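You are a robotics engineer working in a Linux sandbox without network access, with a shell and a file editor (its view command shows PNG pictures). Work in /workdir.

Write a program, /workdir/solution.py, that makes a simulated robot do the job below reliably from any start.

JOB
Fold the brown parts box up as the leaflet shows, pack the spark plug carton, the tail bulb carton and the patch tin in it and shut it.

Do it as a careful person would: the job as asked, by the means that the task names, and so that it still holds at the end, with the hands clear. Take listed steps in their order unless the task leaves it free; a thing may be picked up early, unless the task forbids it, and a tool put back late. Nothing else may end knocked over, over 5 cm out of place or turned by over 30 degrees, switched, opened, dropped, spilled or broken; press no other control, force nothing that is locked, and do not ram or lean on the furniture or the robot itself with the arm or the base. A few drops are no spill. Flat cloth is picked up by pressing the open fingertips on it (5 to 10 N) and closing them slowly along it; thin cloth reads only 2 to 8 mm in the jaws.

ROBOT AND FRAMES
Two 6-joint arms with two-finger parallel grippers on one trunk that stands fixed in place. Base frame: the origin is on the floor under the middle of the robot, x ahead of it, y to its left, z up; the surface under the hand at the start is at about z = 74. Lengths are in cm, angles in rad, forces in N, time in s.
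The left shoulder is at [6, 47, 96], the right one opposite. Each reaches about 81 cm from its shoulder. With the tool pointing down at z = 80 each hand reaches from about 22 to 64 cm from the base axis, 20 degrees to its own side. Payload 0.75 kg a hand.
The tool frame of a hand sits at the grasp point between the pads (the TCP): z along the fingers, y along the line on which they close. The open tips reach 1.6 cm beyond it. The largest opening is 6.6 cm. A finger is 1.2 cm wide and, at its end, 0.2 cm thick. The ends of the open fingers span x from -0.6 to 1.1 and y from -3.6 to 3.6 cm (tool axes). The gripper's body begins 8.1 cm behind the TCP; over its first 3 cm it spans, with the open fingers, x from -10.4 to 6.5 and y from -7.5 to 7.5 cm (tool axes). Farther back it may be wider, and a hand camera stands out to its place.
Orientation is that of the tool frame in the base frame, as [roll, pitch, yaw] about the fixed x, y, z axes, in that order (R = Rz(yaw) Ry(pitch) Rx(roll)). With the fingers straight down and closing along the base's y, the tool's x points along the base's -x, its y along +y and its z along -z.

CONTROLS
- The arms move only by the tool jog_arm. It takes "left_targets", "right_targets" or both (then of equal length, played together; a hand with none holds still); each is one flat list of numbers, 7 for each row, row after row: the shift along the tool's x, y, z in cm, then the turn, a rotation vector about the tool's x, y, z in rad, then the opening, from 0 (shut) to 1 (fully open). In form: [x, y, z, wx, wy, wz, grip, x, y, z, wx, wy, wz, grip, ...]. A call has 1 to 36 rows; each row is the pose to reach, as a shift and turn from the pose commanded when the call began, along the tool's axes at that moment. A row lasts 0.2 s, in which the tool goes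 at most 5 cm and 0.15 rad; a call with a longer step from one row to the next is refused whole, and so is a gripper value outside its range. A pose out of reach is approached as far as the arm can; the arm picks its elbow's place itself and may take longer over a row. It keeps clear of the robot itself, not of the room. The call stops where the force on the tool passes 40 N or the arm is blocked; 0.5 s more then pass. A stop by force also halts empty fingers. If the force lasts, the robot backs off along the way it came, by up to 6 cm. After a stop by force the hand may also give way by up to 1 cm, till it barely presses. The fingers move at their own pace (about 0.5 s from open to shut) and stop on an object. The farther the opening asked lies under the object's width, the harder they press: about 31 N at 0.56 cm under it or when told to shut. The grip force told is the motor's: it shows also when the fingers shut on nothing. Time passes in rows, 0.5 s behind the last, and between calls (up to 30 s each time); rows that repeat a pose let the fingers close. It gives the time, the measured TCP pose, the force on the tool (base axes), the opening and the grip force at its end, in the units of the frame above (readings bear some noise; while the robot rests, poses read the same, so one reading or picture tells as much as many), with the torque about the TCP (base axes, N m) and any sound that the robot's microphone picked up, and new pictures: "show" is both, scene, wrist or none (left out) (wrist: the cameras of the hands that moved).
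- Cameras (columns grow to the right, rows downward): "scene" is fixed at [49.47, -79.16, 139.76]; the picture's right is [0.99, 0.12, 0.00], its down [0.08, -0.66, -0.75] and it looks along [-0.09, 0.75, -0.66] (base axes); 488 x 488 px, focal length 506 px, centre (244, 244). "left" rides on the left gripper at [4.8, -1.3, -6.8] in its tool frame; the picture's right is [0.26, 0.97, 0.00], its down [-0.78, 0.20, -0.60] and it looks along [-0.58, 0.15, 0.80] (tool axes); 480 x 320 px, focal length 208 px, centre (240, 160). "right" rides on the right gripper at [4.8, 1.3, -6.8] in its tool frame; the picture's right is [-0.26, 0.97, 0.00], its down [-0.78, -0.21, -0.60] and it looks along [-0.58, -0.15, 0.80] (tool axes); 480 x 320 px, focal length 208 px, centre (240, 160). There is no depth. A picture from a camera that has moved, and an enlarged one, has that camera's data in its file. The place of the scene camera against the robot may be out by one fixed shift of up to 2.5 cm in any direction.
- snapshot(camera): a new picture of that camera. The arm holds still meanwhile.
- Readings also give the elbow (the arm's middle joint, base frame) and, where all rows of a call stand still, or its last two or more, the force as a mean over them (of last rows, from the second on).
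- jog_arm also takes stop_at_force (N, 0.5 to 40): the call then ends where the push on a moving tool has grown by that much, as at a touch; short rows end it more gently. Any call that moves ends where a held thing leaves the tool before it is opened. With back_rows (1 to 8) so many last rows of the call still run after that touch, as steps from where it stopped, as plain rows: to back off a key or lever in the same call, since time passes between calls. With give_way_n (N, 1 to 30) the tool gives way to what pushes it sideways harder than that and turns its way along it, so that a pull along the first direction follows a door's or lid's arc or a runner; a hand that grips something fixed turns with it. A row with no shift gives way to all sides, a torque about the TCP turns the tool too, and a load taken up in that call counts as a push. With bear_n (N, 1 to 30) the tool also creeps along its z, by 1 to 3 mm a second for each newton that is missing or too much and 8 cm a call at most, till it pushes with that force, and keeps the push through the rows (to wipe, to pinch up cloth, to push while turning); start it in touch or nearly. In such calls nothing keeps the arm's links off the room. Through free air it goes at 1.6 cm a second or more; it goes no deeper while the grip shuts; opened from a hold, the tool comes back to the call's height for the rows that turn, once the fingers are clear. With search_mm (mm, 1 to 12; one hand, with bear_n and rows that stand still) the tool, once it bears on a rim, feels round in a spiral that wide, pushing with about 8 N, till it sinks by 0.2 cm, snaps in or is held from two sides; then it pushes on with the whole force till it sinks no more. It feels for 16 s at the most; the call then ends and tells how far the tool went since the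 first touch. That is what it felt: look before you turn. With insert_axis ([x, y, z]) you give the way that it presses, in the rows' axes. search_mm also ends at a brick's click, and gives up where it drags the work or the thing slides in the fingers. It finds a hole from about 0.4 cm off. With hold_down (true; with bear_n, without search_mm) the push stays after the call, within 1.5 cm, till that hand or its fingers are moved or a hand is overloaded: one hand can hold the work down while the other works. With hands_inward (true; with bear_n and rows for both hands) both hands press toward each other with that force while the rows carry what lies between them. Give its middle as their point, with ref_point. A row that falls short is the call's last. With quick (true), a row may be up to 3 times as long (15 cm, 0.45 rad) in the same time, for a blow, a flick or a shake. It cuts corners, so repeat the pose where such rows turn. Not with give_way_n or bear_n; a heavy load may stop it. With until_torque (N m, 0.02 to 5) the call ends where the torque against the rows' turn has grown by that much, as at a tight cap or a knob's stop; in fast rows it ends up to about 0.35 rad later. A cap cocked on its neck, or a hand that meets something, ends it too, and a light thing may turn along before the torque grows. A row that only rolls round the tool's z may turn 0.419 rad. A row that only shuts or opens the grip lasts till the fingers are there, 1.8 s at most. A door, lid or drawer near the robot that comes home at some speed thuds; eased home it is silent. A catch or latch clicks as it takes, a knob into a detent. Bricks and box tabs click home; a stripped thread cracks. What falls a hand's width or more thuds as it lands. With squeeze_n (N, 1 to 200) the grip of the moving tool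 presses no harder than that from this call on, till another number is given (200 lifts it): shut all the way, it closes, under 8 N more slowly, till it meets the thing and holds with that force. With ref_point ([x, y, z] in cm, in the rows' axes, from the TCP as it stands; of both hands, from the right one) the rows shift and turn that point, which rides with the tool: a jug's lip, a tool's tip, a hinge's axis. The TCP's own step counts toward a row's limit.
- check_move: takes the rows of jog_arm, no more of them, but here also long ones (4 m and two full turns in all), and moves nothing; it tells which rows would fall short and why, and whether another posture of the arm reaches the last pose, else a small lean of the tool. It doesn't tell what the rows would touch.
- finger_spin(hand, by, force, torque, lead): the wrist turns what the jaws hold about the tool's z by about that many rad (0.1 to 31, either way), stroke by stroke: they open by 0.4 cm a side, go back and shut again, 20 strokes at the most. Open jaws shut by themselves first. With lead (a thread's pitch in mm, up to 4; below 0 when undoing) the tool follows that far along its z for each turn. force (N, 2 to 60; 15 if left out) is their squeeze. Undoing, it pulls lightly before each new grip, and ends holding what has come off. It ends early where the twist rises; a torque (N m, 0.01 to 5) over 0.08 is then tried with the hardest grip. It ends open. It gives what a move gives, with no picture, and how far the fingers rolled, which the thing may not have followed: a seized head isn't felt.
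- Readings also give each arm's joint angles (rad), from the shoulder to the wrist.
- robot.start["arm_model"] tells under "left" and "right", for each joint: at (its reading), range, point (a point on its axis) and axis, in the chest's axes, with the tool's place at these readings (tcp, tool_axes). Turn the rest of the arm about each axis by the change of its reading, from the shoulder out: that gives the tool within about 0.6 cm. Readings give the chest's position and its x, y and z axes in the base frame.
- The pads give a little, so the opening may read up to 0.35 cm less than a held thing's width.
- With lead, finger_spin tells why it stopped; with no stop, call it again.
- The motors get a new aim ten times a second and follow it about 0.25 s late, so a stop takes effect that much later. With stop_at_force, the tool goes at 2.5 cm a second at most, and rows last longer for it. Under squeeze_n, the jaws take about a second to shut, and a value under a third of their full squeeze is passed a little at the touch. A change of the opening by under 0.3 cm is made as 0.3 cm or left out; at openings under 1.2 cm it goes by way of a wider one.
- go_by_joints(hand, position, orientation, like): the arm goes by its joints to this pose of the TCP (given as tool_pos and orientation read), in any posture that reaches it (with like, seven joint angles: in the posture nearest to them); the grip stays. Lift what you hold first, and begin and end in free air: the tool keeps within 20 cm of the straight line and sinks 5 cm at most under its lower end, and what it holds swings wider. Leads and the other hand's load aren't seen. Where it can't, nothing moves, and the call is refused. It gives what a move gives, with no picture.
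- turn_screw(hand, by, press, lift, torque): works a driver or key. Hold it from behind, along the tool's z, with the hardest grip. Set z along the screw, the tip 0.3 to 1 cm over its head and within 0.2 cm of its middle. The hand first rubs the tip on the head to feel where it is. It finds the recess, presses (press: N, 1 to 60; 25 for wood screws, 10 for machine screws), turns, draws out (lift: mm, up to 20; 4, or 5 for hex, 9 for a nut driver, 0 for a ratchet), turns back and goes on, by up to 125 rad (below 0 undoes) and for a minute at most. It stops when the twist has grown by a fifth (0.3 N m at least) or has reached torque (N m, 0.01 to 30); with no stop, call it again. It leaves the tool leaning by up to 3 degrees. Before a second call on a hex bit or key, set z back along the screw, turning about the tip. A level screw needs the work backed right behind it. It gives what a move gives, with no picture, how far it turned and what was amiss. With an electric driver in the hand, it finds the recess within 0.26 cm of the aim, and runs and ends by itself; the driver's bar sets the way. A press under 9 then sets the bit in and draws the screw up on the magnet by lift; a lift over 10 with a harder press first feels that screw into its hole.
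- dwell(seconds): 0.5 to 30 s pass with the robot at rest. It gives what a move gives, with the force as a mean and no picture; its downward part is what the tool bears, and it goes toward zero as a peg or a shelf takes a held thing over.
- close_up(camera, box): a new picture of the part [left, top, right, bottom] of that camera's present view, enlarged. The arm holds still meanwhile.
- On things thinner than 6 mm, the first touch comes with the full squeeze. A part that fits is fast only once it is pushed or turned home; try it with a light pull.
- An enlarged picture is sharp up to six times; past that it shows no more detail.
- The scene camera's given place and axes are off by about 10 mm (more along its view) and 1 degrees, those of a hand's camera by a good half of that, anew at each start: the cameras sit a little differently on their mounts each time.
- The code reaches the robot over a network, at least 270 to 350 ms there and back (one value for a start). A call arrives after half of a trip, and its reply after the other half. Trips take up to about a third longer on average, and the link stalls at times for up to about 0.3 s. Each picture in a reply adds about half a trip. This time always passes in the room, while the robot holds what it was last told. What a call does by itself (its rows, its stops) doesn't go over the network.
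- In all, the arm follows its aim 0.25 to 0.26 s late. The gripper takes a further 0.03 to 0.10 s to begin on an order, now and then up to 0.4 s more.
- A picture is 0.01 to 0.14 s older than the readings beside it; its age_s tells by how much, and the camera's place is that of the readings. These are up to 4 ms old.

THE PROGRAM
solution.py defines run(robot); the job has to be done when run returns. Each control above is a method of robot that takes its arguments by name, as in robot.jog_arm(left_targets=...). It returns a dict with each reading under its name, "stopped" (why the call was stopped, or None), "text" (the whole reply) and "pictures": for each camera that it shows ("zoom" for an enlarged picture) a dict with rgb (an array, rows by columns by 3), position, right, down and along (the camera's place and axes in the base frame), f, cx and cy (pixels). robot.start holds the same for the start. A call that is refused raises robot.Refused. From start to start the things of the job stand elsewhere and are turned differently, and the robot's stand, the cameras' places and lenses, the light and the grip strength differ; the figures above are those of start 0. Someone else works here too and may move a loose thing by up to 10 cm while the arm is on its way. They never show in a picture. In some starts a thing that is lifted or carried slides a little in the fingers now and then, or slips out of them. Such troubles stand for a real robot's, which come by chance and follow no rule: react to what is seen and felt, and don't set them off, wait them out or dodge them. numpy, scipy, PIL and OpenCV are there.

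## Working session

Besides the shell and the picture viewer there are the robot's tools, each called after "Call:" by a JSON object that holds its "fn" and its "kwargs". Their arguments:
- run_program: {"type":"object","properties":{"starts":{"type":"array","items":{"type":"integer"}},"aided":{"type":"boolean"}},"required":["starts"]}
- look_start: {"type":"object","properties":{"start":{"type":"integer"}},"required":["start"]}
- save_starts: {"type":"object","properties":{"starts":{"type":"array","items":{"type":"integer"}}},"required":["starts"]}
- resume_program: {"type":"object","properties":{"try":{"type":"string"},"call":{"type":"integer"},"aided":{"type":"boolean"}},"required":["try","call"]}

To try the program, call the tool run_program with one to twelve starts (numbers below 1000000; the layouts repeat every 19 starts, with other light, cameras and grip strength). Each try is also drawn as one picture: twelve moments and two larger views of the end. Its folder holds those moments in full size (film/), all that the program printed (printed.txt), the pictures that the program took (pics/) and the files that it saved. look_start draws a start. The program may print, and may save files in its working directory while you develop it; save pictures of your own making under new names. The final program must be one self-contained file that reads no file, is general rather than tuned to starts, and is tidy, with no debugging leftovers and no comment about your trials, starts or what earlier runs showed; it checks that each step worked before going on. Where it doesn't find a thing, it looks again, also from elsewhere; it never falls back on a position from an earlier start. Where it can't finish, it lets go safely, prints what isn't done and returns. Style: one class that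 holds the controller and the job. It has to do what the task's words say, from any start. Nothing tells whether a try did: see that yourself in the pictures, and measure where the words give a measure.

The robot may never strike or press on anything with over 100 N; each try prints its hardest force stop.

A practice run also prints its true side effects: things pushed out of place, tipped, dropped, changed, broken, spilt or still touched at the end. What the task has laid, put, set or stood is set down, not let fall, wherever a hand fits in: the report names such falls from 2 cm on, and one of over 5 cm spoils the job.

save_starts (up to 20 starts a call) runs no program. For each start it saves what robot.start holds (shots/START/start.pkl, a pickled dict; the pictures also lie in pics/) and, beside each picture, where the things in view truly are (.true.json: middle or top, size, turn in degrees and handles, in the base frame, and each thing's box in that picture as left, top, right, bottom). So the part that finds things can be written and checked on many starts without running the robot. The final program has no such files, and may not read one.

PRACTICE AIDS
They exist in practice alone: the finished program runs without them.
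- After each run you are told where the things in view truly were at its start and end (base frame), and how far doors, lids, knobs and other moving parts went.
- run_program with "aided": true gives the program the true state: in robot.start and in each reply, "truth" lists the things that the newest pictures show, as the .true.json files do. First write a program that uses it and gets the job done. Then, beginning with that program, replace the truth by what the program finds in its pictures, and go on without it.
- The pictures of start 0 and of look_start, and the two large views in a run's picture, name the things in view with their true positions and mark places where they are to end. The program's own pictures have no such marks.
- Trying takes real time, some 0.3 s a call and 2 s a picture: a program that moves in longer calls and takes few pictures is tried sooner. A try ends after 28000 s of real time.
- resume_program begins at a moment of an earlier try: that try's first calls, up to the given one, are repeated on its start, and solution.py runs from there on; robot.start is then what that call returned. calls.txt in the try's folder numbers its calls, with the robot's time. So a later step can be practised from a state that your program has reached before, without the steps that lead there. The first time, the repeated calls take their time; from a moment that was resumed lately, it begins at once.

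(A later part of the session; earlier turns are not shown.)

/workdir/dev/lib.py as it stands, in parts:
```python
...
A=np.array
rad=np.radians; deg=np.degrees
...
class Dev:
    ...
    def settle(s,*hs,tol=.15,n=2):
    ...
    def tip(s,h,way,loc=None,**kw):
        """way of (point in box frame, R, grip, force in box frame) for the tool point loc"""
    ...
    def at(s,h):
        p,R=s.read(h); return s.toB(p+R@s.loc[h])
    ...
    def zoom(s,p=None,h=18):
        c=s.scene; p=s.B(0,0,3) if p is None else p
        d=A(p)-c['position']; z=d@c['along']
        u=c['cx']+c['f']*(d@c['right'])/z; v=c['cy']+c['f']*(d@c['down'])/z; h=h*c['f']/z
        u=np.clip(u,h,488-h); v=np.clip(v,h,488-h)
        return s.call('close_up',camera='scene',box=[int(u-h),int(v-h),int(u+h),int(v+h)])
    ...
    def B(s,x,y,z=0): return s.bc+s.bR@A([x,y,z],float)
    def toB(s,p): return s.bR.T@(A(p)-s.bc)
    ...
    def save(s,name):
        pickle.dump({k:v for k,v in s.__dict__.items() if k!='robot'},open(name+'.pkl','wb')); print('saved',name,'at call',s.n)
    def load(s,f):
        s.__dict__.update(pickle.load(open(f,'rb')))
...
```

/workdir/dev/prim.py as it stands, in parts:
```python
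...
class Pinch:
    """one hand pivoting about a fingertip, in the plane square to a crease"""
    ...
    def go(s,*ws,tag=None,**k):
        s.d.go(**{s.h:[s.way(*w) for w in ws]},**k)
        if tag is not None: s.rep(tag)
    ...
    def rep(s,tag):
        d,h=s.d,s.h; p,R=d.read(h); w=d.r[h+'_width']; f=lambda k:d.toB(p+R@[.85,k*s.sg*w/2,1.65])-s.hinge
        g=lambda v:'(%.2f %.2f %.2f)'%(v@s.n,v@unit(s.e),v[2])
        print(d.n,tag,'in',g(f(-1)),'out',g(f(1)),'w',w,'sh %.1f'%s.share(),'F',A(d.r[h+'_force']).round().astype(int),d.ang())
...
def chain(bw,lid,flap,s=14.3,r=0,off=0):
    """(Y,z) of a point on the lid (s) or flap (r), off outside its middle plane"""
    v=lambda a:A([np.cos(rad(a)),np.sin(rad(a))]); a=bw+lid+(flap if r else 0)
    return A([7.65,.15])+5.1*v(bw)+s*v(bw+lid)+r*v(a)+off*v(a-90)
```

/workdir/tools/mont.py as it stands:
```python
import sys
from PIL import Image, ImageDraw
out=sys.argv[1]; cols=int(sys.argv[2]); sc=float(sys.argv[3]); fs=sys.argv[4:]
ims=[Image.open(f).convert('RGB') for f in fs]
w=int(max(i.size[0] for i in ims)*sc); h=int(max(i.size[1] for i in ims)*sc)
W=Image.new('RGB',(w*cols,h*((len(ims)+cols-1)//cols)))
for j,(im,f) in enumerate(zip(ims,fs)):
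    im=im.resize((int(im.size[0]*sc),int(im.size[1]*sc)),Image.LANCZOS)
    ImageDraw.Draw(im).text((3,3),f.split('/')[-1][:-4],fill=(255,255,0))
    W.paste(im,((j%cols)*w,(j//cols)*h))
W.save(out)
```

```bash
cd /workdir; cat dev/prim.py
```

```text
U=A([0,0,1.]); N=None
class Pinch:
    """one hand pivoting about a fingertip, in the plane square to a crease"""
    def __init__(s,d,h,hinge,n,e,tilt):
        s.d,s.h,s.hinge,s.n,s.e=d,h,A(hinge,float),A(n,float),e; s.tilt=tilt if callable(tilt) else (lambda r:tilt); s.sg=d.jaw(n,e,10)[1]; s.side=-1
    def way(s,u,z,roll,w,P=0,grip=None):
        d=s.d; t=s.tilt(roll); R,_=d.jaw(s.n,s.e,t,roll); d.loc[s.h]=A([.85 if t>0 else -.15,s.side*s.sg*w/2,1.65])
        return (d.B(*(s.hinge+s.n*u+U*z))-R@d.loc[s.h],R,min(1,w/6.6) if grip is None else grip,A([0,0,-P]))
    def go(s,*ws,tag=None,**k):
        s.d.go(**{s.h:[s.way(*w) for w in ws]},**k)
        if tag is not None: s.rep(tag)
    def share(s):
        r=s.d.r; h=s.h; t=A(r[h+'_ft_torque'])@(s.d.bR@np.cross(s.n,U))*100
        return .5+t/max(r[h+'_force'][2],5)/max(r[h+'_width'],3)
    def rep(s,tag):
        d,h=s.d,s.h; p,R=d.read(h); w=d.r[h+'_width']; f=lambda k:d.toB(p+R@[.85,k*s.sg*w/2,1.65])-s.hinge
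        g=lambda v:'(%.2f %.2f %.2f)'%(v@s.n,v@unit(s.e),v[2])
        print(d.n,tag,'in',g(f(-1)),'out',g(f(1)),'w',w,'sh %.1f'%s.share(),'F',A(d.r[h+'_force']).round().astype(int),d.ang())
def toe(k,side):
    d=k.d; p,R=d.read(k.h); v=d.toB(p+R@[d.loc[k.h][0],side*k.sg*d.r[k.h+'_width']/2,1.65])-k.hinge
    return A([v@k.n,v[2]])
def peel(k,r,P=20,top=32,hold=0,S=12,first=True):
    d,h=k.d,k.h; w=min(6.6,r+1.7); m=r+.4-w/2
    k.side=0; ro=-deg(.3/w)
    if first: p,R,g,_=k.way(m,8,ro,w); d.travel(h,(d.toB(p+R@d.loc[h]),R,g))
    k.go((m,1.2,ro,w) if first else (m,1.9,ro,w)); d.settle(h)
    k.go((m,.15,ro,w),(m,.15,ro,w,P),step=.5,rest=2)
    for i in range(3):
        if k.share()>.15: break
        ro-=.8; k.go((m,.15,ro,w,P),rest=2)
    for i in range(4):
        if k.share()<.6: break
        ro+=.5; k.go((m,.15,ro,w,P),rest=2)
    k.rep('seated'); k.hinge[2]+=toe(k,1)[1]+.08
    w-=.7; k.go((m+.1,.15,ro,w,P),rest=3,squeeze_n=15)
    k.side=-1; u=toe(k,-1)[0]; w=d.r[h+'_width']; g=(w-1.1)/6.6; rr=w+u
    fit=lambda ro:-u*np.cos(rad(ro))+np.sqrt(rr*rr-(u*np.sin(rad(ro)))**2)
    k.go(*[(u+.1,.3,a,fit(a),P*(1-.2*a/48),g) for a in np.linspace(0,top,6)],turn=.06,squeeze_n=S,tag='peel')
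    ok=d.r[h+'_width']>fit(top)-.35
    if hold and ok: d.call('dwell',seconds=hold); k.rep('held')
    w=d.r[h+'_width']
    k.go((u,.3,top-8,w,3,g),(u,.4,top-12,w+.5,0),(u,.5,top-14,w+1,0),(u,.5,top-14,6.6,0),(u,.5,0,6.6,0),tag='open'); d.fix()
    return ok
def arc(r,a,roll,w,dd=1.4):
    c,s=np.cos(rad(a)),np.sin(rad(a)); b=rad(roll-6.5)
    return (r*c+.15*s+dd*np.sin(b),.15+r*s-.15*c-dd*np.cos(b),roll,w,0,0)
def capture(k,r):
    k.side=1
    k.go((r+.4,.1,-10,6.6,2),(r+.1,.1,-10,5.6,2),(r,.1,-10,4.8,2),rest=2,tag='again',squeeze_n=12)
    k.go((r-.1,.1,-10,3.7,0,0),rest=3,tag='wedge')
    k.go(arc(r,30,-8,2.4),step=.4,tag='lift')
    k.go(arc(r,50,-4,1.3),step=.4,tag='lift',squeeze_n=20)
    k.go(arc(r,80,0,.3),step=.4,rest=2,tag='captured')
    if k.d.r[k.h+'_width']<.15: raise RuntimeError('missed')
def over(k,r,final,hold):
    d=k.d; k.side=0; at=lambda a:(-(r-1.5)*np.sin(rad(a)),.15+(r-1.5)*np.cos(rad(a)),a,0,0,0)
    k.go(*[at(a) for a in np.linspace(0,final,7)],turn=.07,rest=2,tag='over')
    if hold: d.call('dwell',seconds=hold); k.rep('held')
    k.go(*[at(a) for a in np.linspace(final,0,5)[1:]],turn=.1,tag='back')
def crease(d,h,hinge,n,e,r,tilt,final=60,hold=30,top=38,**kw):
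    k=Pinch(d,h,hinge,n,e,tilt); peel(k,r,top=top,**kw) or peel(k,r,top=top,first=False,**kw) or peel(k,r,top=top,first=False,**kw); capture(k,r); over(k,r,final,hold)
    return k
def slide(d,h,x,y,yaw):
    """carry the held blank over the table to this pose"""
    d.fix(); p,R=d.aim[h]; bR=Rz(rad(yaw)); T=bR@d.bR.T
    d.go(**{h:[(A([x,y,74.])+T@(p-d.bc),T@R)]},step=1,turn=.05); d.settle(h); d.fix(); print('slid',d.bc,d.ang())
def letgo(d,h,w=2.5,up=5):
    d.go(**{h:[(N,N,w/6.6)]},rest=2); p,R=d.aim[h]; d.go(**{h:[(p-R[:,2]*up,)]}); d.rep(h,'off')
PARK={'right':(26,-38,100),'left':(26,38,100)}
def grab_side(d,h,sx,Y,tilt):
    sy=-1 if h=='left' else 1
    R,sg=d.jaw((sx,0,0),(0,-sy,0),tilt)
    d.tip(h,[((sx*10.2,Y,10),R,4/6.6),((sx*10.2,Y,3.2),R)],loc=TIP); d.settle(h)
    d.go(**{h:[(N,N,0)]},rest=3,squeeze_n=20); print('grabbed',d.r[h+'_width'],d.ang())
def hold(d,h,X,Y,tilt,P=10,z=.3,R=None,loc=(.85,0,1.65)):
    p=d.B(X,Y,z); az=deg(np.arctan2(*(p-SH[h])[1::-1])); R=tool_R(az,tilt) if R is None else R
    d.travel(h,((X,Y,z+8),R,0),loc=loc); d.tip(h,[((X,Y,z+1),R)]); d.tip(h,[((X,Y,z),R),((X,Y,z),R,0,(0,0,-P))],step=.5,rest=2); d.rep(h,'hold')
def park(d,h):
    d.travel(h,(d.toB(A(PARK[h])-U*1.65),tool_R(0,0),1),loc=TIP)
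def unhold(d,h,up=10):
    p,R=d.aim[h]; d.go(**{h:[(p,R,N,(0,0,0)),(p+U*up,)]})
def ear(d,h,sx,sy,top=155,hold=0,z=3.0,rr=3.6):
    u=lambda a:A([-sx*np.sin(rad(a)),sy*np.cos(rad(a)),0])
    def tool(a,sg): x=d.bR@u(a)*sg; return np.stack([x,np.cross(-U,x),-U],1)
    out=d.B(sx*9,sy*7)-SH[h]; sg=-np.sign(d.bR@u(80)@out)
    def way(a,w=0,dx=0,zz=z): return (A([sx*(9.75+dx),sy*7.3,zz])+rr*u(a),tool(a,sg),w/6.6)
    d.travel(h,way(0,3.5,.4,8),loc=TIP); d.tip(h,[way(0,3.5,.4)]); d.settle(h)
    d.tip(h,[way(0,0,.4)],rest=2,squeeze_n=12); d.rep(h,'grip w%.2f'%d.r[h+'_width'])
    d.tip(h,[way(a,zz=z+.2*np.sin(rad(a))) for a in range(0,91,15)],turn=.14); d.rep(h,'90')
    d.tip(h,[way(a,zz=z+.2*np.sin(rad(a))) for a in np.linspace(105,top,4)],turn=.14,rest=2); d.rep(h,'top w%.2f'%d.r[h+'_width'])
    if hold: d.call('dwell',seconds=hold)
    d.tip(h,[way(a,zz=z+.2) for a in np.linspace(top-15,95,4)],turn=.14); d.rep(h,'back')
    d.tip(h,[way(95,3),way(95,3),way(95,3,0,9)]); d.rep(h,'up')
def straddle(k,top=158,r=3.0,ui=-4.9,P=18):
    d,h=k.d,k.h; k.side=-1
    def two(a,rr=r,P=P,z=0):
        v=A([rr*np.cos(rad(a))+.15*np.sin(rad(a))-ui,rr*np.sin(rad(a))-.15*np.cos(rad(a))-.15]); return (ui,.3+z,deg(np.arctan2(v[1],v[0])),np.hypot(*v),P)
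    k.go((ui,5,15,6.6),(ui,1.2,15,6.6)); d.settle(h); k.go((ui,.3,15,6.6),(ui,.3,15,6.6,P),step=.5,tag='toe',squeeze_n=20)
    k.go(*[two(a) for a in(80,100,120)],turn=.07,tag='120')
    k.go(*[two(a) for a in np.linspace(130,top,4)],turn=.07,rest=3,tag='top')
    d.call('dwell',seconds=4); k.rep('held')
    k.go(two(140),two(120),two(100),two(80),(ui,.3,15,6.6,2),(ui,.3,15,6.6,0),(ui,6,15,6.6,0),turn=.1,tag='off')
def chain(bw,lid,flap,s=14.3,r=0,off=0):
    """(Y,z) of a point on the lid (s) or flap (r), off outside its middle plane"""
    v=lambda a:A([np.cos(rad(a)),np.sin(rad(a))]); a=bw+lid+(flap if r else 0)
    return A([7.65,.15])+5.1*v(bw)+s*v(bw+lid)+r*v(a)+off*v(a-90)
```

```bash
cd /workdir; cat dev/e20.py; echo ------; cat dev/e21.py; cat tools/last.sh
```

```text
def run(robot):
    d=Dev(robot); d.load('/workdir/runs/060_start11/flap.pkl'); d.fix(); d.hide=('Rbe','Lbe','Rs','Ls','Rfe','Lfe','fw','top','in')
    hold(d,'left',0,-1,0,P=12,R=d.jaw((0,-1,0),(-1,0,0),8,-20)[0],loc=TIP); d.fix()
    k=Pinch(d,'right',(0,0,0),(0,1,0),(-1,0,0),3); k.side=0
    at=lambda b,f:(*chain(b,0,f,r=2.9),b+f-90,0,0,0)
    k.go(at(2,75),at(5,60),at(10,50),at(20,42),at(30,40),step=1.5,tag='up')
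    k.go(at(45,40),at(60,40),step=1.5,tag='up')
    k.go(at(45,48),at(30,55),step=1.5,tag='back'); letgo(d,'right',3,5); d.zoom(d.B(0,8,8),22)
    ro=-45; on=lambda b,l,s,ro=ro:(*chain(b,l,0,s=s,off=.35),ro,0,0,0)
    k.go((31,16,-20,0,0,0),(29,6,ro,0,0,0),on(15,0,12.5),tag='behind')
    k.go(*[on(b,0,12.5) for b in(30,40,50,60,70,80,90)],step=1.5,tag='90'); d.zoom(d.B(0,8,8),22)
    k.go(*[on(b,0,12.5) for b in(80,70,60,50,40)],step=1.5,tag='40')
    unhold(d,'left',10); d.fix(); d.save('open')
    R=d.jaw((1,0,0),(0,1,0),45)[0]
    d.travel('left',((0,-9,13),R,.9),loc=TIP); d.tip('left',[((0,-7.4,6.5),R)]); d.settle('left'); d.tip('left',[((0,-7.4,5.8),R),((0,-7.4,5.8),R,N,(0,0,-12))],step=.5,rest=2); d.rep('left','hold')
    k.go(*[on(b,0,12.5) for b in(50,60,70,80,90)],step=1.5,tag='90')
    k.go(*[on(90,l,12.5-l/10) for l in(10,20,30,40,50,56)],step=1.5,tag='lid'); d.zoom(d.B(0,2,6),20); d.save('half')
------
def run(robot):
    d=Dev(robot); d.load('/workdir/runs/062_start11/half.pkl'); d.fix(); d.hide=('Rbe','Lbe','Rs','Ls','Rfe','Lfe','fw','top','in','Rw','Lw')
    k=Pinch(d,'right',(0,0,0),(0,1,0),(-1,0,0),3); k.side=0
    R=d.aim['left'][1]; L=lambda ws,tag='',**kw:(d.tip('left',[((0,y,z),R,N,(0,f,-p)) for y,z,f,p in ws],**kw),d.rep('left',tag))
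    L([(-7.4,5.8,0,0),(-10,8,0,0),(-12.5,13,0,0),(-11,16,0,0),(-6.3,16,0,0)],'above'); d.settle('left')
    L([(-6.3,13.5,0,0),(-6.4,12,0,1.5)],'on flap',step=.7,rest=2)
    k.go((5,12,-45,0),(12,8,-27,0),(12,1,-27,0),tag='away'); d.settle('right')
    k.go((8.3,.8,-27,0),step=1,tag='behind'); d.settle('right'); k.go((8.3,.2,-27,0),(8.3,.2,-27,0,15),step=.5,rest=2,tag='stop'); d.zoom(d.B(0,0,6),18); d.save('backed')
    for z,f in((10.2,3),(8.7,4.5),(7.7,5),(6.9,5),(6.3,5)):
        L([(-6.3,z,f,1)],'push',step=.5,rest=2)
    d.zoom(d.B(0,0,6),18)
    L([(-6.6,6.4,0,0),(-9,8,0,0),(-9,12,0,0),(-4.5,12,0,0)],'off',step=1); d.zoom(d.B(0,0,6),18)
    L([(-4.5,7,0,0),(-5,5.5,0,3),(-5,5.5,0,10)],'down',step=.7,rest=2); d.zoom(d.B(0,0,6),18)
    k.go((8.3,.2,-27,0,0),(11,3,-27,0),(14,12,-27,0),tag='away')
    L([(-5,5.5,0,0),(-5,12,0,0)],'free',step=1); d.call('dwell',seconds=10); park(d,'right'); d.zoom(d.B(0,0,6),18); d.hide=(); print(d.ang())
#!/bin/bash
# montage of the newest run's zoom pictures, and the head of its prints
r=$(ls -d /workdir/runs/* | tail -1); echo $r
n=$(wc -c < $r/printed.txt); if [ $n -gt 2900 ]; then head -c $((n-2800)) $r/printed.txt; fi
f=$(ls $r/pics/*zoom.png 2>/dev/null); [ -n "$f" ] && python3 /workdir/tools/mont.py /workdir/pics/a.png ${1:-3} ${2:-0.9} $f
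```

```bash
cd /workdir; cat runs/063_start11/printed.txt; ls runs/063_start11/pics; cat dev/e11.py; echo -----; cat dev/e14.py; echo -----; cat dev/e17.py; echo -----; cat dev/e18.py; echo ----; cat dev/e19.py
```

```text
276 above l [ 0.07 -6.25 15.92] err [ 0.07  0.05 -0.07] F [ 2 -2  0] bw=90 lid=52 flap=53 box(0.0,0.0,0.1) y178 t0
277 on flap l [-0.1  -6.46 11.99] err [-0.1  -0.06 -0.01] F [ 0 -1  2] bw=90 lid=58 flap=62 box(-0.0,0.2,0.1) y178 t0
278 away in (11.95 0.15 1.09) out (11.95 0.15 1.09) w 0.0 sh 0.6 F [0 0 1] bw=90 lid=58 flap=63 box(-0.0,0.3,0.1) y178 t0
281 behind in (8.29 -0.03 0.70) out (8.29 -0.03 0.70) w 0.0 sh 0.4 F [-3 -1  1] bw=90 lid=59 flap=63 box(-0.0,0.3,0.1) y178 t0
282 stop in (8.42 -0.22 -0.12) out (8.42 -0.22 -0.12) w 0.0 sh -0.2 F [ 5  5 10] bw=90 lid=59 flap=63 box(-0.0,0.3,0.1) y178 t0
saved backed at call 283
284 push l [ 0.09 -6.07 10.4 ] err [0.09 0.22 0.2 ] F [-1 -3  3] bw=88 lid=65 flap=74 box(0.2,0.6,0.1) y178 t0
285 push l [ 1.62 -4.76  8.64] err [ 1.58  1.54 -0.06] F [ 0 -2  2] bw=57 lid=38 flap=53 box(0.0,-4.2,0.1) y179 t0
286 push l [ 1.67 -4.77  7.62] err [ 1.63  1.52 -0.08] F [0 0 1] bw=57 lid=38 box(0.0,-4.2,0.1) y179 t0
287 push l [ 1.69 -4.74  6.93] err [1.65 1.56 0.02] F [0 0 1] bw=57 lid=38 box(0.0,-4.2,0.1) y179 t0
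288 push l [ 1.7  -4.71  6.54] err [1.66 1.58 0.24] F [-1  0  1] bw=57 lid=38 box(0.0,-4.2,0.1) y179 t0
290 off l [ 0.05 -4.51 11.98] err [ 0.04 -0.   -0.02] F [ 3 -2  2] bw=57 lid=38 flap=53 box(0.0,-4.2,0.2) y179 t0
292 down l [ 0.3  -5.62  4.28] err [ 0.29 -0.58 -1.19] F [0 0 1] bw=57 lid=38 box(0.0,-4.2,0.2) y179 t0
294 away in (13.89 -0.14 11.91) out (13.89 -0.14 11.91) w 0.0 sh 0.2 F [ 3  1 -1] bw=49 lid=35 flap=53 box(0.0,-4.2,0.1) y179 t0
295 free l [-0.07 -4.93 11.97] err [-0.07  0.06 -0.03] F [-1 -1 -2] bw=49 lid=35 flap=53 box(0.0,-4.2,0.1) y179 t0
Rs=89 Ls=89 Rfe=90 Lbe=88 fw=90 top=81 in=98 lid=35 Rw=94 Lw=94 flap=53 box(0.0,-4.2,0.1) y179 t0
328_zoom.json
328_zoom.png
336_zoom.json
336_zoom.png
343_zoom.json
343_zoom.png
345_zoom.json
345_zoom.png
347_zoom.json
347_zoom.png
352_zoom.json
352_zoom.png
def run(robot):
    d=Dev(robot)
    d.go(right=[(PARK['right'],)])
    crease(d,'left',(9.65,-3,0),(1,0,0),(0,1,0),5.07,lambda r:np.interp(r,[0,40],[10,30]))
    slide(d,'left',41,13,180); letgo(d,'left'); d.fix()
    d.go(left=[(d.B(-10,-5,14),)])
    crease(d,'left',(-9.65,-3,0),(-1,0,0),(0,1,0),5.07,lambda r:np.interp(r,[-10,0,40],[28,22,3])); letgo(d,'left')
    d.save('sides')
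-----
def run(robot):
    d=Dev(robot); d.load('/workdir/runs/043_start11/sides.pkl'); d.fix()
    for sx,tilt in ((-1,lambda r:np.interp(r,[0,40,60],[22,3,3])),(1,lambda r:np.interp(r,[0,40],[10,30]))):
        k=Pinch(d,'left',(9.65*sx,-3,0),(sx,0,0),(0,1,0),tilt); k.side=0
        k.go((.6,9,0,4),(.6,3.6,0,4)); d.settle('left'); k.go((.6,3.6,0,0),rest=3,squeeze_n=20,tag='grab')
        over(k,5.07,60,30)
        if sx>0: slide(d,'left',37,0,180)
        letgo(d,'left'); d.fix()
    d.save('sides')
    hold(d,'right',0,20,8); d.fix()
    ear(d,'left',1,-1,top=152,hold=4); d.fix(); ear(d,'left',-1,-1,top=152,hold=4); d.fix()
    unhold(d,'right'); hold(d,'left',0,-15,15); d.fix()
    ear(d,'right',1,1,top=152,hold=4); d.fix(); ear(d,'right',-1,1,top=152,hold=4)
    park(d,'right'); unhold(d,'left',8); d.fix()
    d.save('ears')
-----
def run(robot):
    d=Dev(robot); d.load('/workdir/runs/054_start11/half.pkl'); d.fix(); d.hide=('Rbe','Lbe')
    k=Pinch(d,'left',(-.2,-7.65,0),(0,-1,0),(-1,0,0),8); k.side=-1
    def two(T,L): v=A(L)-T; return (*T,deg(np.arctan2(v[1],v[0])),np.hypot(*v))
    k.go(two((-4.1,2.7),(.4,2.3)),step=.7,turn=.07,tag='a')
    k.go(two((-3.5,1.6),(.4,1.5)),step=.7,turn=.07,tag='b')
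    k.go(two((-2.5,.9),(.4,.9)),step=.7,turn=.07,tag='c'); d.zoom()
    k.side=0
    k.go((-.7,.8,0,2,0,.3),rest=3,squeeze_n=200,tag='pinch')
    k.go((-.33,.8,0,1,0,0),rest=4,squeeze_n=200,tag='pinch'); print(d.r['left_finger_force']); d.zoom(); d.save('pinched')
    k.go((-.33,.8,8,1,0,0),rest=2,tag='roll')
    k.go((-.33,.8,-8,1,0,0),rest=2,tag='roll')
    k.go((-.33,.8,0,1,0,0),rest=2,tag='roll'); d.zoom()
    d.go(left=[(N,N,.8)],rest=3); k.rep('open'); d.zoom()
-----
def run(robot):
    d=Dev(robot); d.load('/workdir/runs/055_start11/pinched.pkl'); d.fix(); d.hide=('Rbe','Lbe','Rs','Ls'); d.digits=1
    k=Pinch(d,'left',(-.2,-7.65,0),(0,-1,0),(-1,0,0),8); k.side=0
    for ro in(-5,5,-5,5,0):
        k.go((-.33,.9,ro,1,0,0),rest=2,tag='roll')
    k.go((-.33,.9,0,1,0,0),rest=5,squeeze_n=10,tag='soft')
    d.call('dwell',seconds=3); k.rep('wait')
    k.go((-.33,.9,0,1,10,0),rest=3,tag='down')
    k.go((-.33,.9,0,1,0,0),rest=5,squeeze_n=5,tag='soft')
    k.go((-.33,.9,0,1,10,0),rest=3,tag='down'); print([x for x in d.r])
    d.go(left=[(N,N,.5)],rest=3); k.rep('open'); d.zoom()
----
def run(robot):
    d=Dev(robot); d.load('/workdir/runs/055_start11/pinched.pkl'); d.note(robot.start); d.hide=('Rbe','Lbe','Rs','Ls','Rfe','Lfe','fw','top','in')
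    d.resync(0); d.n=162; d.grip['left']=0; d.fix()
    slide(d,'left',42,0,180); letgo(d,'left',3,7); park(d,'left'); d.fix()
    for sx,tilt in((1,2),(-1,lambda r:np.interp(r,[-10,0,45],[10,5,-5]))):
        k=crease(d,'right',(9.2*sx,21.5,0),(sx,0,0),(0,-1,0),4.27,tilt,final=48,hold=4,S=12,P=20,top=32); letgo(d,'right',3,4); d.fix()
        straddle(k); d.fix(); d.zoom(d.B(0,15,3))
    d.save('wings')
    k=crease(d,'right',(0,27.05,0),(0,1,0),(-1,0,0),4.4,3,final=15,hold=0,S=12,P=20,top=32); d.fix(); d.zoom(d.B(0,15,3)); d.save('flap')
```

View /workdir/pics/a.png

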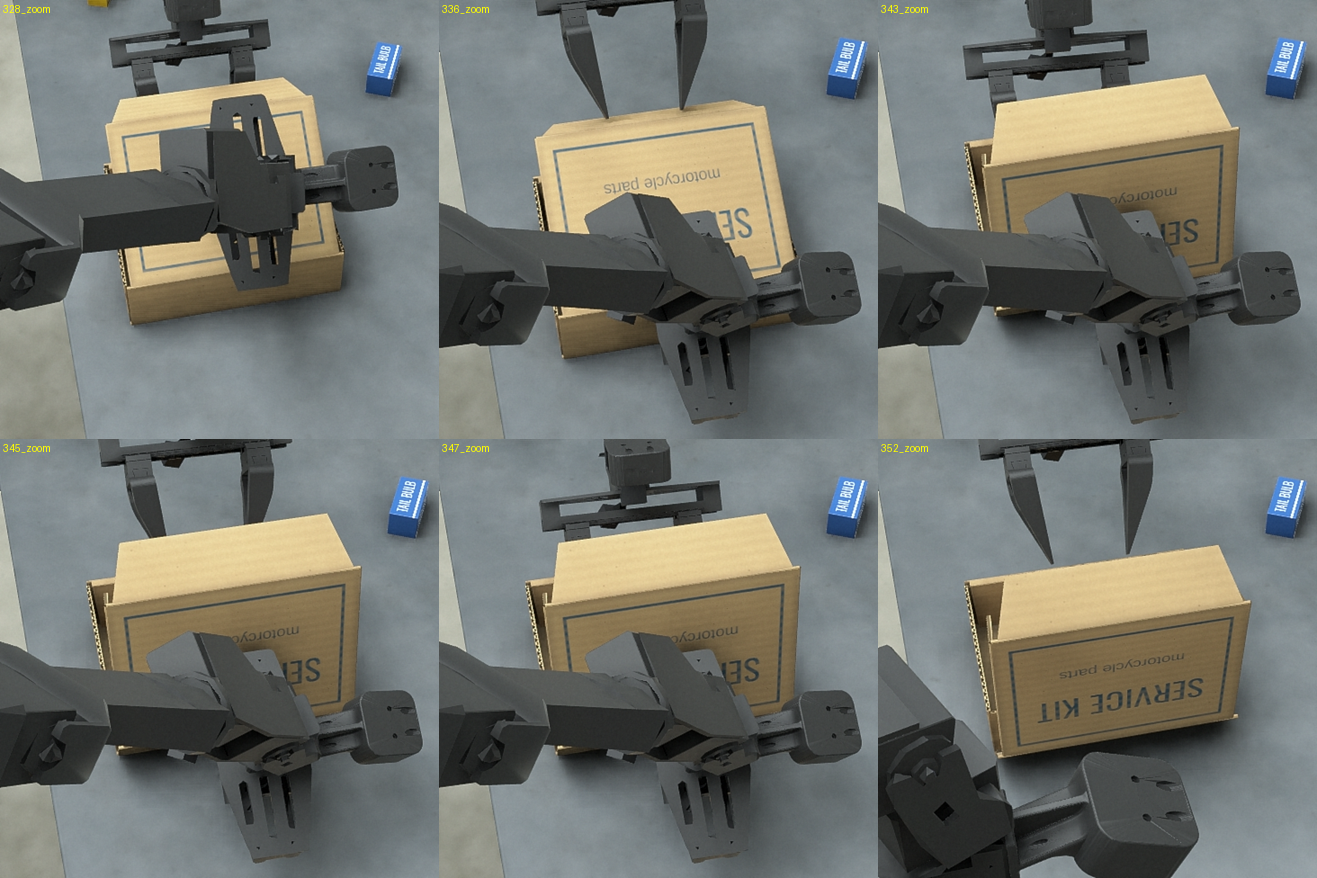

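View /workdir/start0/pics/000_scene.png

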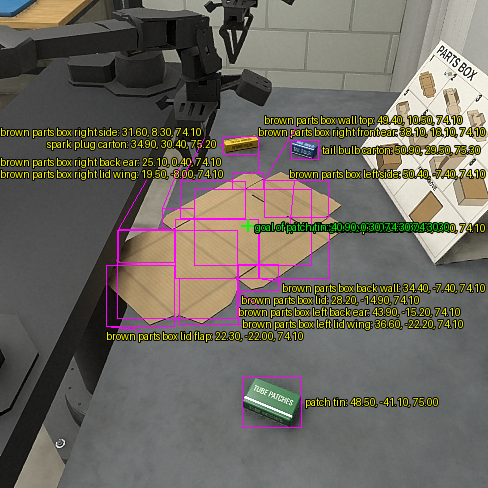

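```bash
cd /workdir; cat > dev/e22.py <<'E'
def run(robot):
    d=Dev(robot); d.load('/workdir/runs/063_start11/backed.pkl'); d.hide=('Rbe','Lbe','Rs','Ls','Rfe','Lfe','fw','top','in'); d.digits=1
    R=d.aim['left'][1]; L=lambda ws,tag='',**kw:(d.tip('left',[((0,y,z),R,N,(0,f,-p)) for y,z,f,p in ws],**kw),d.rep('left',tag))
    for z,f in((11,2),(10.3,2.5),(9.7,3),(9.2,3),(8.7,3),(8.2,3),(7.7,3),(7.2,3),(6.7,3),(6.2,3)):
        L([(-6.4,z,f,1)],'push',step=.3,rest=2)
        if d.seen.get('lid',{}).get('now',90)<50: break
    d.zoom(d.B(0,0,6),18); d.save('in')
E
cat dev/lib.py dev/prim.py dev/e22.py > solution.py
```

```text
(no output)
```

Call:
{"fn": "resume_program", "kwargs": {"try": "063_start11", "call": 283, "aided": true}}

```text
start 11: the program ran to its end; ended at 800 s after 9 calls; force stops 0; side effects: kit box lid is still touched; picture: runs/064_start11/film.png
truly, at the start (base frame, cm): brown parts box middle [44.5, 6.3, 74.1], turned 180.0 degrees; spark plug carton middle [37.9, 43.3, 75.2], turned -113.0 degrees; brown parts box inside top [44.5, 6.1, 74.3], turned 180.0 degrees; tail bulb carton middle [64.9, 19.1, 75.3], turned 61.0 degrees; patch tin middle [54.6, -40.4, 75.0], turned -101.0 degrees; brown parts box right lid wing middle [33.2, -13.9, 74.1], turned to 0.0 degrees (shut 90.0, open 0.0); brown parts box right back ear middle [32.2, -3.8, 74.1], turned to 0.0 degrees (shut 90.0, open 0.0); brown parts box lid middle [44.3, -13.6, 74.1], turned to 0.0 degrees (shut 90.0, open 0.0); brown parts box right front ear middle [32.3, 16.6, 74.1], turned to -0.0 degrees (shut 90.0, open 0.0); brown parts box back wall middle [44.4, -3.9, 74.1], turned to -0.0 degrees (shut 90.0, open 0.0); brown parts box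 inner wall middle [44.6, 22.3, 74.1], turned to -0.0 degrees (shut 90.0, open 0.0); brown parts box lid flap middle [44.3, -22.9, 74.1], turned to 0.0 degrees (shut 90.0, open 0.0); brown parts box wall top middle [44.6, 19.4, 74.1], turned to -0.0 degrees (shut 90.0, open 0.0); brown parts box front wall middle [44.5, 16.5, 74.1], turned to -0.0 degrees (shut 90.0, open 0.0); brown parts box right side middle [32.3, 6.4, 74.1], turned to 0.0 degrees (shut 90.0, open 0.0); brown parts box left lid wing middle [55.5, -14.0, 74.1], turned to 0.0 degrees (shut 90.0, open 0.0)
truly, at the end (base frame, cm): brown parts box middle [42.3, 2.6, 74.1], turned 178.0 degrees; spark plug carton middle [37.9, 43.3, 75.2], turned -113.0 degrees; tail bulb carton middle [64.9, 19.1, 75.3], turned 61.0 degrees; patch tin middle [54.6, -40.4, 75.0], turned -101.0 degrees; brown parts box back wall middle [41.9, -6.4, 76.3], turned to 58.4 degrees (shut 90.0, open 0.0); brown parts box wall top middle [42.6, 10.0, 79.3], turned to 81.1 degrees (shut 90.0, open 0.0); brown parts box inner wall middle [42.6, 9.6, 76.8], turned to 98.0 degrees (shut 90.0, open 0.0); brown parts box front wall middle [42.7, 10.3, 76.7], turned to 89.5 degrees (shut 90.0, open 0.0); brown parts box left back ear middle [48.8, -5.1, 76.7], turned to 87.5 degrees (shut 90.0, open 0.0); brown parts box right front ear middle [35.9, 10.2, 76.8], turned to 89.6 degrees (shut 90.0, open 0.0); brown parts box right back ear middle [35.2, -4.5, 76.8], turned to 87.9 degrees (shut 90.0, open 0.0); brown parts box right side middle [32.6, 3.0, 76.7], turned to 88.8 degrees (shut 90.0, open 0.0); brown parts box lid middle [41.9, -6.0, 85.5], turned to 45.3 degrees (shut 90.0, open 0.0); brown parts box right lid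 wing middle [33.0, -3.7, 85.3], turned to 93.8 degrees (shut 90.0, open 0.0); brown parts box left side middle [52.0, 2.2, 76.7], turned to 89.0 degrees (shut 90.0, open 0.0); brown parts box lid flap middle [42.1, -2.4, 93.2], turned to 53.3 degrees (shut 90.0, open 0.0)
truly, parts that move: brown parts box right lid wing turns from 90 (shut) to 0 (open) degrees: 0 at the start, 0 to 93.8 on the way, 93.8 at the end; brown parts box right back ear turns from 90 (shut) to 0 (open) degrees: 0 at the start, 0 to 90 on the way, 87.9 at the end; brown parts box lid turns from 90 (shut) to 0 (open) degrees: 0 at the start, 0 to 74.5 on the way, 45.3 at the end; brown parts box right front ear turns from 90 (shut) to 0 (open) degrees: -0 at the start, -0 to 89.6 on the way, 89.6 at the end; brown parts box back wall turns from 90 (shut) to 0 (open) degrees: -0 at the start, -0 to 90.5 on the way, 58.4 at the end; brown parts box inner wall turns from 90 (shut) to 0 (open) degrees: -0 at the start, -0 to 98 on the way, 98 at the end; brown parts box lid flap turns from 90 (shut) to 0 (open) degrees: 0 at the start, 0 to 86.9 on the way, 53.3 at the end; brown parts box wall top turns from 90 (shut) to 0 (open) degrees: -0 at the start, -0 to 81.1 on the way, 81.1 at the end
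284 push l [ 0.11 -6.19 11.14] err [0.11 0.21 0.14] F [-1 -1  2] bw=88.7 lid=62.2 Rw=93.8 Lw=93.5 flap=65.5 box(0.1,0.6,0.2) y178 t0
285 push l [ 0.22 -6.2  10.23] err [ 0.21  0.21 -0.07] F [ 0 -3  3] bw=88.3 lid=65.5 Rw=93.8 Lw=93.5 flap=72.6 box(0.2,0.6,0.1) y179 t0
286 push l [ 0.12 -6.15  9.76] err [0.12 0.25 0.06] F [ 0 -3  3] bw=88.2 lid=66.7 Rw=93.8 Lw=93.5 flap=77.5 box(0.2,0.6,0.1) y178 t0
287 push l [ 0.09 -6.15  9.4 ] err [0.09 0.25 0.2 ] F [-1 -3  3] bw=88.1 lid=68.0 Rw=93.8 Lw=93.5 flap=81.6 box(0.1,0.6,0.1) y178 t0
288 push l [ 0.12 -6.19  8.88] err [0.12 0.21 0.18] F [-1 -4  3] bw=88.1 lid=69.7 Rw=93.8 Lw=93.5 flap=84.6 box(0.1,0.6,0.1) y178 t0
289 push l [ 0.05 -6.26  8.33] err [0.05 0.14 0.13] F [ 0 -4  3] bw=88.0 lid=72.2 Rw=93.8 Lw=93.5 flap=86.9 box(-0.0,0.6,0.1) y177 t0
290 push l [ 0.1  -6.38  7.77] err [0.09 0.02 0.08] F [-1 -5  3] bw=88.0 lid=74.5 Rw=93.8 Lw=93.5 flap=86.9 box(-0.0,0.6,0.1) y177 t0
291 push l [ 1.16 -5.39  7.16] err [ 1.14  1.01 -0.04] F [-1 -1  2] bw=58.4 lid=45.3 Rw=93.8 flap=53.3 box(0.0,-3.0,0.2) y178 t0
saved in at call 292
```

```bash
cd /workdir; cat > dev/e22.py <<'E'
def run(robot):
    d=Dev(robot); d.load('/workdir/runs/063_start11/backed.pkl'); d.hide=('Rbe','Lbe','Rs','Ls','Rfe','Lfe','fw','top','in','Rw','Lw'); d.digits=1
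    k=Pinch(d,'right',(0,0,0),(0,1,0),(-1,0,0),3); k.side=0
    R=d.aim['left'][1]; L=lambda ws,tag='',**kw:(d.tip('left',[((0,y,z),R,N,(0,f,-p)) for y,z,f,p in ws],**kw),d.rep('left',tag))
    for y,z,f in((-6.4,10.3,2.5),(-6.2,9.3,4),(-5.9,8.5,5.5),(-5.7,8,6.5),(-5.7,7.5,6.5),(-5.8,7.0,6.5),(-5.9,6.5,6)):
        L([(y,z,f,1)],'push',step=.3,rest=2)
        if d.seen.get('lid',{}).get('now',90)<50: return
    d.zoom(d.B(0,0,6),18); d.save('in')
    L([(-6.6,6.4,0,0)],'ease',step=.5,rest=3)
    L([(-9,8,0,0),(-9,12,0,0)],'off',step=1); d.zoom(d.B(0,0,6),18); d.save('out')
E
cat dev/lib.py dev/prim.py dev/e22.py > solution.py
```

```text
(no output)
```

Call:
{"fn": "resume_program", "kwargs": {"try": "063_start11", "call": 283, "aided": true}}

```text
start 11: the program ran to its end; ended at 792 s after 3 calls; force stops 0; side effects: kit box lid is still touched; picture: runs/065_start11/film.png
truly, at the start (base frame, cm): brown parts box middle [44.5, 6.3, 74.1], turned 180.0 degrees; spark plug carton middle [37.9, 43.3, 75.2], turned -113.0 degrees; brown parts box inside top [44.5, 6.1, 74.3], turned 180.0 degrees; tail bulb carton middle [64.9, 19.1, 75.3], turned 61.0 degrees; patch tin middle [54.6, -40.4, 75.0], turned -101.0 degrees; brown parts box right lid wing middle [33.2, -13.9, 74.1], turned to 0.0 degrees (shut 90.0, open 0.0); brown parts box right back ear middle [32.2, -3.8, 74.1], turned to 0.0 degrees (shut 90.0, open 0.0); brown parts box lid middle [44.3, -13.6, 74.1], turned to 0.0 degrees (shut 90.0, open 0.0); brown parts box right front ear middle [32.3, 16.6, 74.1], turned to -0.0 degrees (shut 90.0, open 0.0); brown parts box back wall middle [44.4, -3.9, 74.1], turned to -0.0 degrees (shut 90.0, open 0.0); brown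 parts box inner wall middle [44.6, 22.3, 74.1], turned to -0.0 degrees (shut 90.0, open 0.0); brown parts box lid flap middle [44.3, -22.9, 74.1], turned to 0.0 degrees (shut 90.0, open 0.0); brown parts box wall top middle [44.6, 19.4, 74.1], turned to -0.0 degrees (shut 90.0, open 0.0); brown parts box front wall middle [44.5, 16.5, 74.1], turned to -0.0 degrees (shut 90.0, open 0.0); brown parts box right side middle [32.3, 6.4, 74.1], turned to 0.0 degrees (shut 90.0, open 0.0); brown parts box left lid wing middle [55.5, -14.0, 74.1], turned to 0.0 degrees (shut 90.0, open 0.0)
truly, at the end (base frame, cm): brown parts box middle [42.3, 3.5, 74.1], turned 178.0 degrees; spark plug carton middle [37.9, 43.3, 75.2], turned -113.0 degrees; tail bulb carton middle [64.9, 19.1, 75.3], turned 61.0 degrees; patch tin middle [54.6, -40.4, 75.0], turned -101.0 degrees; brown parts box back wall middle [42.0, -5.5, 76.3], turned to 57.1 degrees (shut 90.0, open 0.0); brown parts box wall top middle [42.6, 10.9, 79.3], turned to 81.1 degrees (shut 90.0, open 0.0); brown parts box left back ear middle [48.9, -4.1, 76.7], turned to 87.5 degrees (shut 90.0, open 0.0); brown parts box right back ear middle [35.2, -3.7, 76.8], turned to 87.9 degrees (shut 90.0, open 0.0); brown parts box inner wall middle [42.6, 10.5, 76.8], turned to 98.0 degrees (shut 90.0, open 0.0); brown parts box front wall middle [42.6, 11.2, 76.7], turned to 89.5 degrees (shut 90.0, open 0.0); brown parts box right side middle [32.6, 3.8, 76.7], turned to 88.8 degrees (shut 90.0, open 0.0); brown parts box lid middle [42.0, -6.0, 85.5], turned to 39.8 degrees (shut 90.0, open 0.0); brown parts box right front ear middle [35.8, 11.1, 76.8], turned to 89.6 degrees (shut 90.0, open 0.0); brown parts box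 right lid wing middle [33.0, -3.8, 85.6], turned to 93.8 degrees (shut 90.0, open 0.0); brown parts box lid flap middle [42.1, -3.3, 93.7], turned to 53.2 degrees (shut 90.0, open 0.0); brown parts box left side middle [52.0, 3.2, 76.7], turned to 89.0 degrees (shut 90.0, open 0.0)
truly, parts that move: brown parts box right lid wing turns from 90 (shut) to 0 (open) degrees: 0 at the start, 0 to 93.8 on the way, 93.8 at the end; brown parts box right back ear turns from 90 (shut) to 0 (open) degrees: 0 at the start, 0 to 90 on the way, 87.9 at the end; brown parts box lid turns from 90 (shut) to 0 (open) degrees: 0 at the start, 0 to 68.1 on the way, 39.8 at the end; brown parts box right front ear turns from 90 (shut) to 0 (open) degrees: -0 at the start, -0 to 89.6 on the way, 89.6 at the end; brown parts box back wall turns from 90 (shut) to 0 (open) degrees: -0 at the start, -0 to 90.5 on the way, 57.1 at the end; brown parts box inner wall turns from 90 (shut) to 0 (open) degrees: -0 at the start, -0 to 98 on the way, 98 at the end; brown parts box lid flap turns from 90 (shut) to 0 (open) degrees: 0 at the start, 0 to 85.9 on the way, 53.2 at the end; brown parts box wall top turns from 90 (shut) to 0 (open) degrees: -0 at the start, -0 to 81.1 on the way, 81.1 at the end
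284 push l [ 0.12 -6.13 10.38] err [0.12 0.27 0.08] F [-1 -2  2] bw=88.2 lid=64.9 flap=71.8 box(0.1,0.6,0.2) y178 t0
285 push l [ 0.1  -6.07  9.22] err [ 0.09  0.13 -0.08] F [ 2 -6  3] bw=88.1 lid=68.1 flap=85.9 box(0.1,0.6,0.1) y178 t0
286 push l [ 2.09 -3.83  8.53] err [2.04 2.07 0.02] F [ 2 -2  1] bw=57.1 lid=39.8 flap=53.2 box(0.0,-3.9,0.1) y178 t0
```

```bash
cd /workdir; cat > dev/e22.py <<'E'
def run(robot):
    d=Dev(robot); d.load('/workdir/runs/063_start11/backed.pkl'); d.hide=('Rbe','Lbe','Rs','Ls','Rfe','Lfe','fw','top','in','Rw','Lw'); d.digits=1
    k=Pinch(d,'right',(0,0,0),(0,1,0),(-1,0,0),3); k.side=0
    R=d.aim['left'][1]; L=lambda ws,tag='',**kw:(d.tip('left',[((0,y,z),R,N,(0,f,-p)) for y,z,f,p in ws],**kw),d.rep('left',tag))
    k.go((8.3,.2,-27,0,0),(8.6,.8,-25,0,0),(9.5,.8,-12,0,0),tag='shift',step=1); d.settle('right'); k.go((9.5,.2,-12,0),(9.5,.2,-12,0,15),step=.5,rest=2,tag='stop'); d.zoom(d.B(0,0,6),18)
    for y,z,f in((-6.4,10.3,2.5),(-6.2,9.3,4),(-6.1,9,4.5),(-6.0,8.7,5),(-5.9,8.5,5.5),(-5.7,8,6.5),(-5.7,7.5,6.5),(-5.8,7.0,6.5),(-5.9,6.5,6)):
        L([(y,z,f,1)],'push',step=.3,rest=2)
        if d.seen.get('lid',{}).get('now',90)<50: return
    d.zoom(d.B(0,0,6),18); d.save('in')
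    L([(-6.6,6.4,0,0)],'ease',step=.5,rest=3)
    L([(-9,8,0,0),(-9,12,0,0)],'off',step=1); d.zoom(d.B(0,0,6),18); d.save('out')
E
cat dev/lib.py dev/prim.py dev/e22.py > solution.py
```

```text
(no output)
```

Call:
{"fn": "resume_program", "kwargs": {"try": "063_start11", "call": 283, "aided": true}}

```text
start 11: the program ran to its end; ended at 797 s after 6 calls; force stops 0; side effects: kit box lid is still touched; picture: runs/066_start11/film.png
truly, at the start (base frame, cm): brown parts box middle [44.5, 6.3, 74.1], turned 180.0 degrees; spark plug carton middle [37.9, 43.3, 75.2], turned -113.0 degrees; brown parts box inside top [44.5, 6.1, 74.3], turned 180.0 degrees; tail bulb carton middle [64.9, 19.1, 75.3], turned 61.0 degrees; patch tin middle [54.6, -40.4, 75.0], turned -101.0 degrees; brown parts box right lid wing middle [33.2, -13.9, 74.1], turned to 0.0 degrees (shut 90.0, open 0.0); brown parts box right back ear middle [32.2, -3.8, 74.1], turned to 0.0 degrees (shut 90.0, open 0.0); brown parts box lid middle [44.3, -13.6, 74.1], turned to 0.0 degrees (shut 90.0, open 0.0); brown parts box right front ear middle [32.3, 16.6, 74.1], turned to -0.0 degrees (shut 90.0, open 0.0); brown parts box back wall middle [44.4, -3.9, 74.1], turned to -0.0 degrees (shut 90.0, open 0.0); brown parts box inner wall middle [44.6, 22.3, 74.1], turned to -0.0 degrees (shut 90.0, open 0.0); brown parts box lid flap middle [44.3, -22.9, 74.1], turned to 0.0 degrees (shut 90.0, open 0.0); brown parts box wall top middle [44.6, 19.4, 74.1], turned to -0.0 degrees (shut 90.0, open 0.0); brown parts box front wall middle [44.5, 16.5, 74.1], turned to -0.0 degrees (shut 90.0, open 0.0); brown parts box right side middle [32.3, 6.4, 74.1], turned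 to 0.0 degrees (shut 90.0, open 0.0); brown parts box left lid wing middle [55.5, -14.0, 74.1], turned to 0.0 degrees (shut 90.0, open 0.0)
truly, at the end (base frame, cm): brown parts box middle [42.2, 6.3, 74.2], turned 180.0 degrees; spark plug carton middle [37.9, 43.3, 75.2], turned -113.0 degrees; tail bulb carton middle [64.9, 19.1, 75.3], turned 61.0 degrees; patch tin middle [54.6, -40.4, 75.0], turned -101.0 degrees; brown parts box back wall middle [42.1, -2.9, 76.2], turned to 54.5 degrees (shut 90.0, open 0.0); brown parts box lid middle [42.1, -4.3, 85.5], turned to 36.1 degrees (shut 90.0, open 0.0); brown parts box wall top middle [42.2, 13.6, 79.3], turned to 81.1 degrees (shut 90.0, open 0.0); brown parts box right lid wing middle [33.0, -2.3, 85.8], turned to 93.8 degrees (shut 90.0, open 0.0); brown parts box inner wall middle [42.2, 13.2, 76.8], turned to 98.0 degrees (shut 90.0, open 0.0); brown parts box left back ear middle [49.0, -1.2, 76.7], turned to 87.5 degrees (shut 90.0, open 0.0); brown parts box right back ear middle [35.3, -1.1, 76.8], turned to 87.9 degrees (shut 90.0, open 0.0); brown parts box right side middle [32.5, 6.3, 76.7], turned to 88.8 degrees (shut 90.0, open 0.0); brown parts box front wall middle [42.2, 13.9, 76.7], turned to 89.5 degrees (shut 90.0, open 0.0); brown parts box lid flap middle [42.1, -2.5, 93.8], turned to 53.4 degrees (shut 90.0, open 0.0); brown parts box right front ear middle [35.5, 13.6, 76.8], turned to 89.6 degrees (shut 90.0, open 0.0); brown parts box left lid wing middle [51.2, -2.4, 85.8], turned to 93.5 degrees (shut 90.0, open 0.0)
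truly, parts that move: brown parts box right lid wing turns from 90 (shut) to 0 (open) degrees: 0 at the start, 0 to 93.8 on the way, 93.8 at the end; brown parts box right back ear turns from 90 (shut) to 0 (open) degrees: 0 at the start, 0 to 90 on the way, 87.9 at the end; brown parts box lid turns from 90 (shut) to 0 (open) degrees: 0 at the start, 0 to 63 on the way, 36.1 at the end; brown parts box right front ear turns from 90 (shut) to 0 (open) degrees: -0 at the start, -0 to 89.6 on the way, 89.6 at the end; brown parts box back wall turns from 90 (shut) to 0 (open) degrees: -0 at the start, -0 to 90.5 on the way, 54.5 at the end; brown parts box inner wall turns from 90 (shut) to 0 (open) degrees: -0 at the start, -0 to 98 on the way, 98 at the end; brown parts box lid flap turns from 90 (shut) to 0 (open) degrees: 0 at the start, 0 to 93 on the way, 53.4 at the end; brown parts box wall top turns from 90 (shut) to 0 (open) degrees: -0 at the start, -0 to 81.1 on the way, 81.1 at the end
284 shift in (9.53 0.05 0.76) out (9.53 0.05 0.76) w 0.0 sh 0.2 F [-2 -2  2] bw=90.5 lid=59.0 flap=62.6 box(-0.0,0.3,0.1) y178 t0
285 stop in (9.53 -0.09 -0.22) out (9.53 -0.09 -0.22) w 0.0 sh 0.5 F [ 5  5 14] bw=90.5 lid=59.1 flap=62.6 box(-0.0,0.3,0.1) y178 t0
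287 push l [ 0.   -6.31 10.29] err [-0.    0.09 -0.  ] F [ 0 -3  3] bw=90.5 lid=62.2 flap=75.4 box(0.1,0.6,0.1) y178 t0
288 push l [-0.02 -6.05  9.42] err [-0.02  0.14  0.12] F [ 0 -6  3] bw=90.4 lid=63.0 flap=93.0 box(0.1,0.6,0.1) y178 t0
289 push l [ 1.46 -4.64  9.17] err [1.43 1.46 0.17] F [ 2 -2  1] bw=54.5 lid=36.1 flap=53.4 box(0.2,-6.7,0.2) y180 t0
```

```bash
cd /workdir; cat > dev/e22.py <<'E'
def run(robot):
    d=Dev(robot); d.load('/workdir/runs/063_start11/backed.pkl'); d.hide=('Rbe','Lbe','Rs','Ls','Rfe','Lfe','fw','top','in','Rw','Lw'); d.digits=1
    k=Pinch(d,'right',(0,0,0),(0,1,0),(-1,0,0),3); k.side=0
    R=d.aim['left'][1]
    def L(ws,tag='',**kw):
        d.tip('left',[((0,y,z),R,N,(0,f,-p)) for y,z,f,p in ws],**kw)
        b,l,f=[d.truth[n]['now'] for n in('back wall','lid','lid flap')]; v=d.at('left')-d.toB(d.truth['box']['centre'])*[1,1,0]; v=v[1:]-chain(b,l,0); a=rad(b+l+f)
        d.rep('left','r %.2f off %.2f'%(v@[np.cos(a),np.sin(a)],v@[np.sin(a),-np.cos(a)]))
    k.go((8.3,.2,-27,0,0),(8.6,.8,-25,0,0),(9.5,.8,-12,0,0),tag='shift',step=1); d.settle('right'); k.go((9.5,.2,-12,0),(9.5,.2,-12,0,15),step=.5,rest=2,tag='stop')
    W=A([(-6.4,11.5,2),(-6.4,10.3,2.5),(-6.3,9.3,3),(-6.1,8.5,4),(-5.9,8,5),(-5.7,7.5,6)])
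    for t in np.arange(0,5.01,.25):
        y,z,f=[np.interp(t,range(6),W[:,i]) for i in range(3)]
        L([(y,z,f,1)],'push',step=.3,rest=1,show='wrist' if t%1==0 else 'none')
        if d.seen.get('lid',{}).get('now',90)<50: return
E
cat dev/lib.py dev/prim.py dev/e22.py > solution.py
```

```text
(no output)
```

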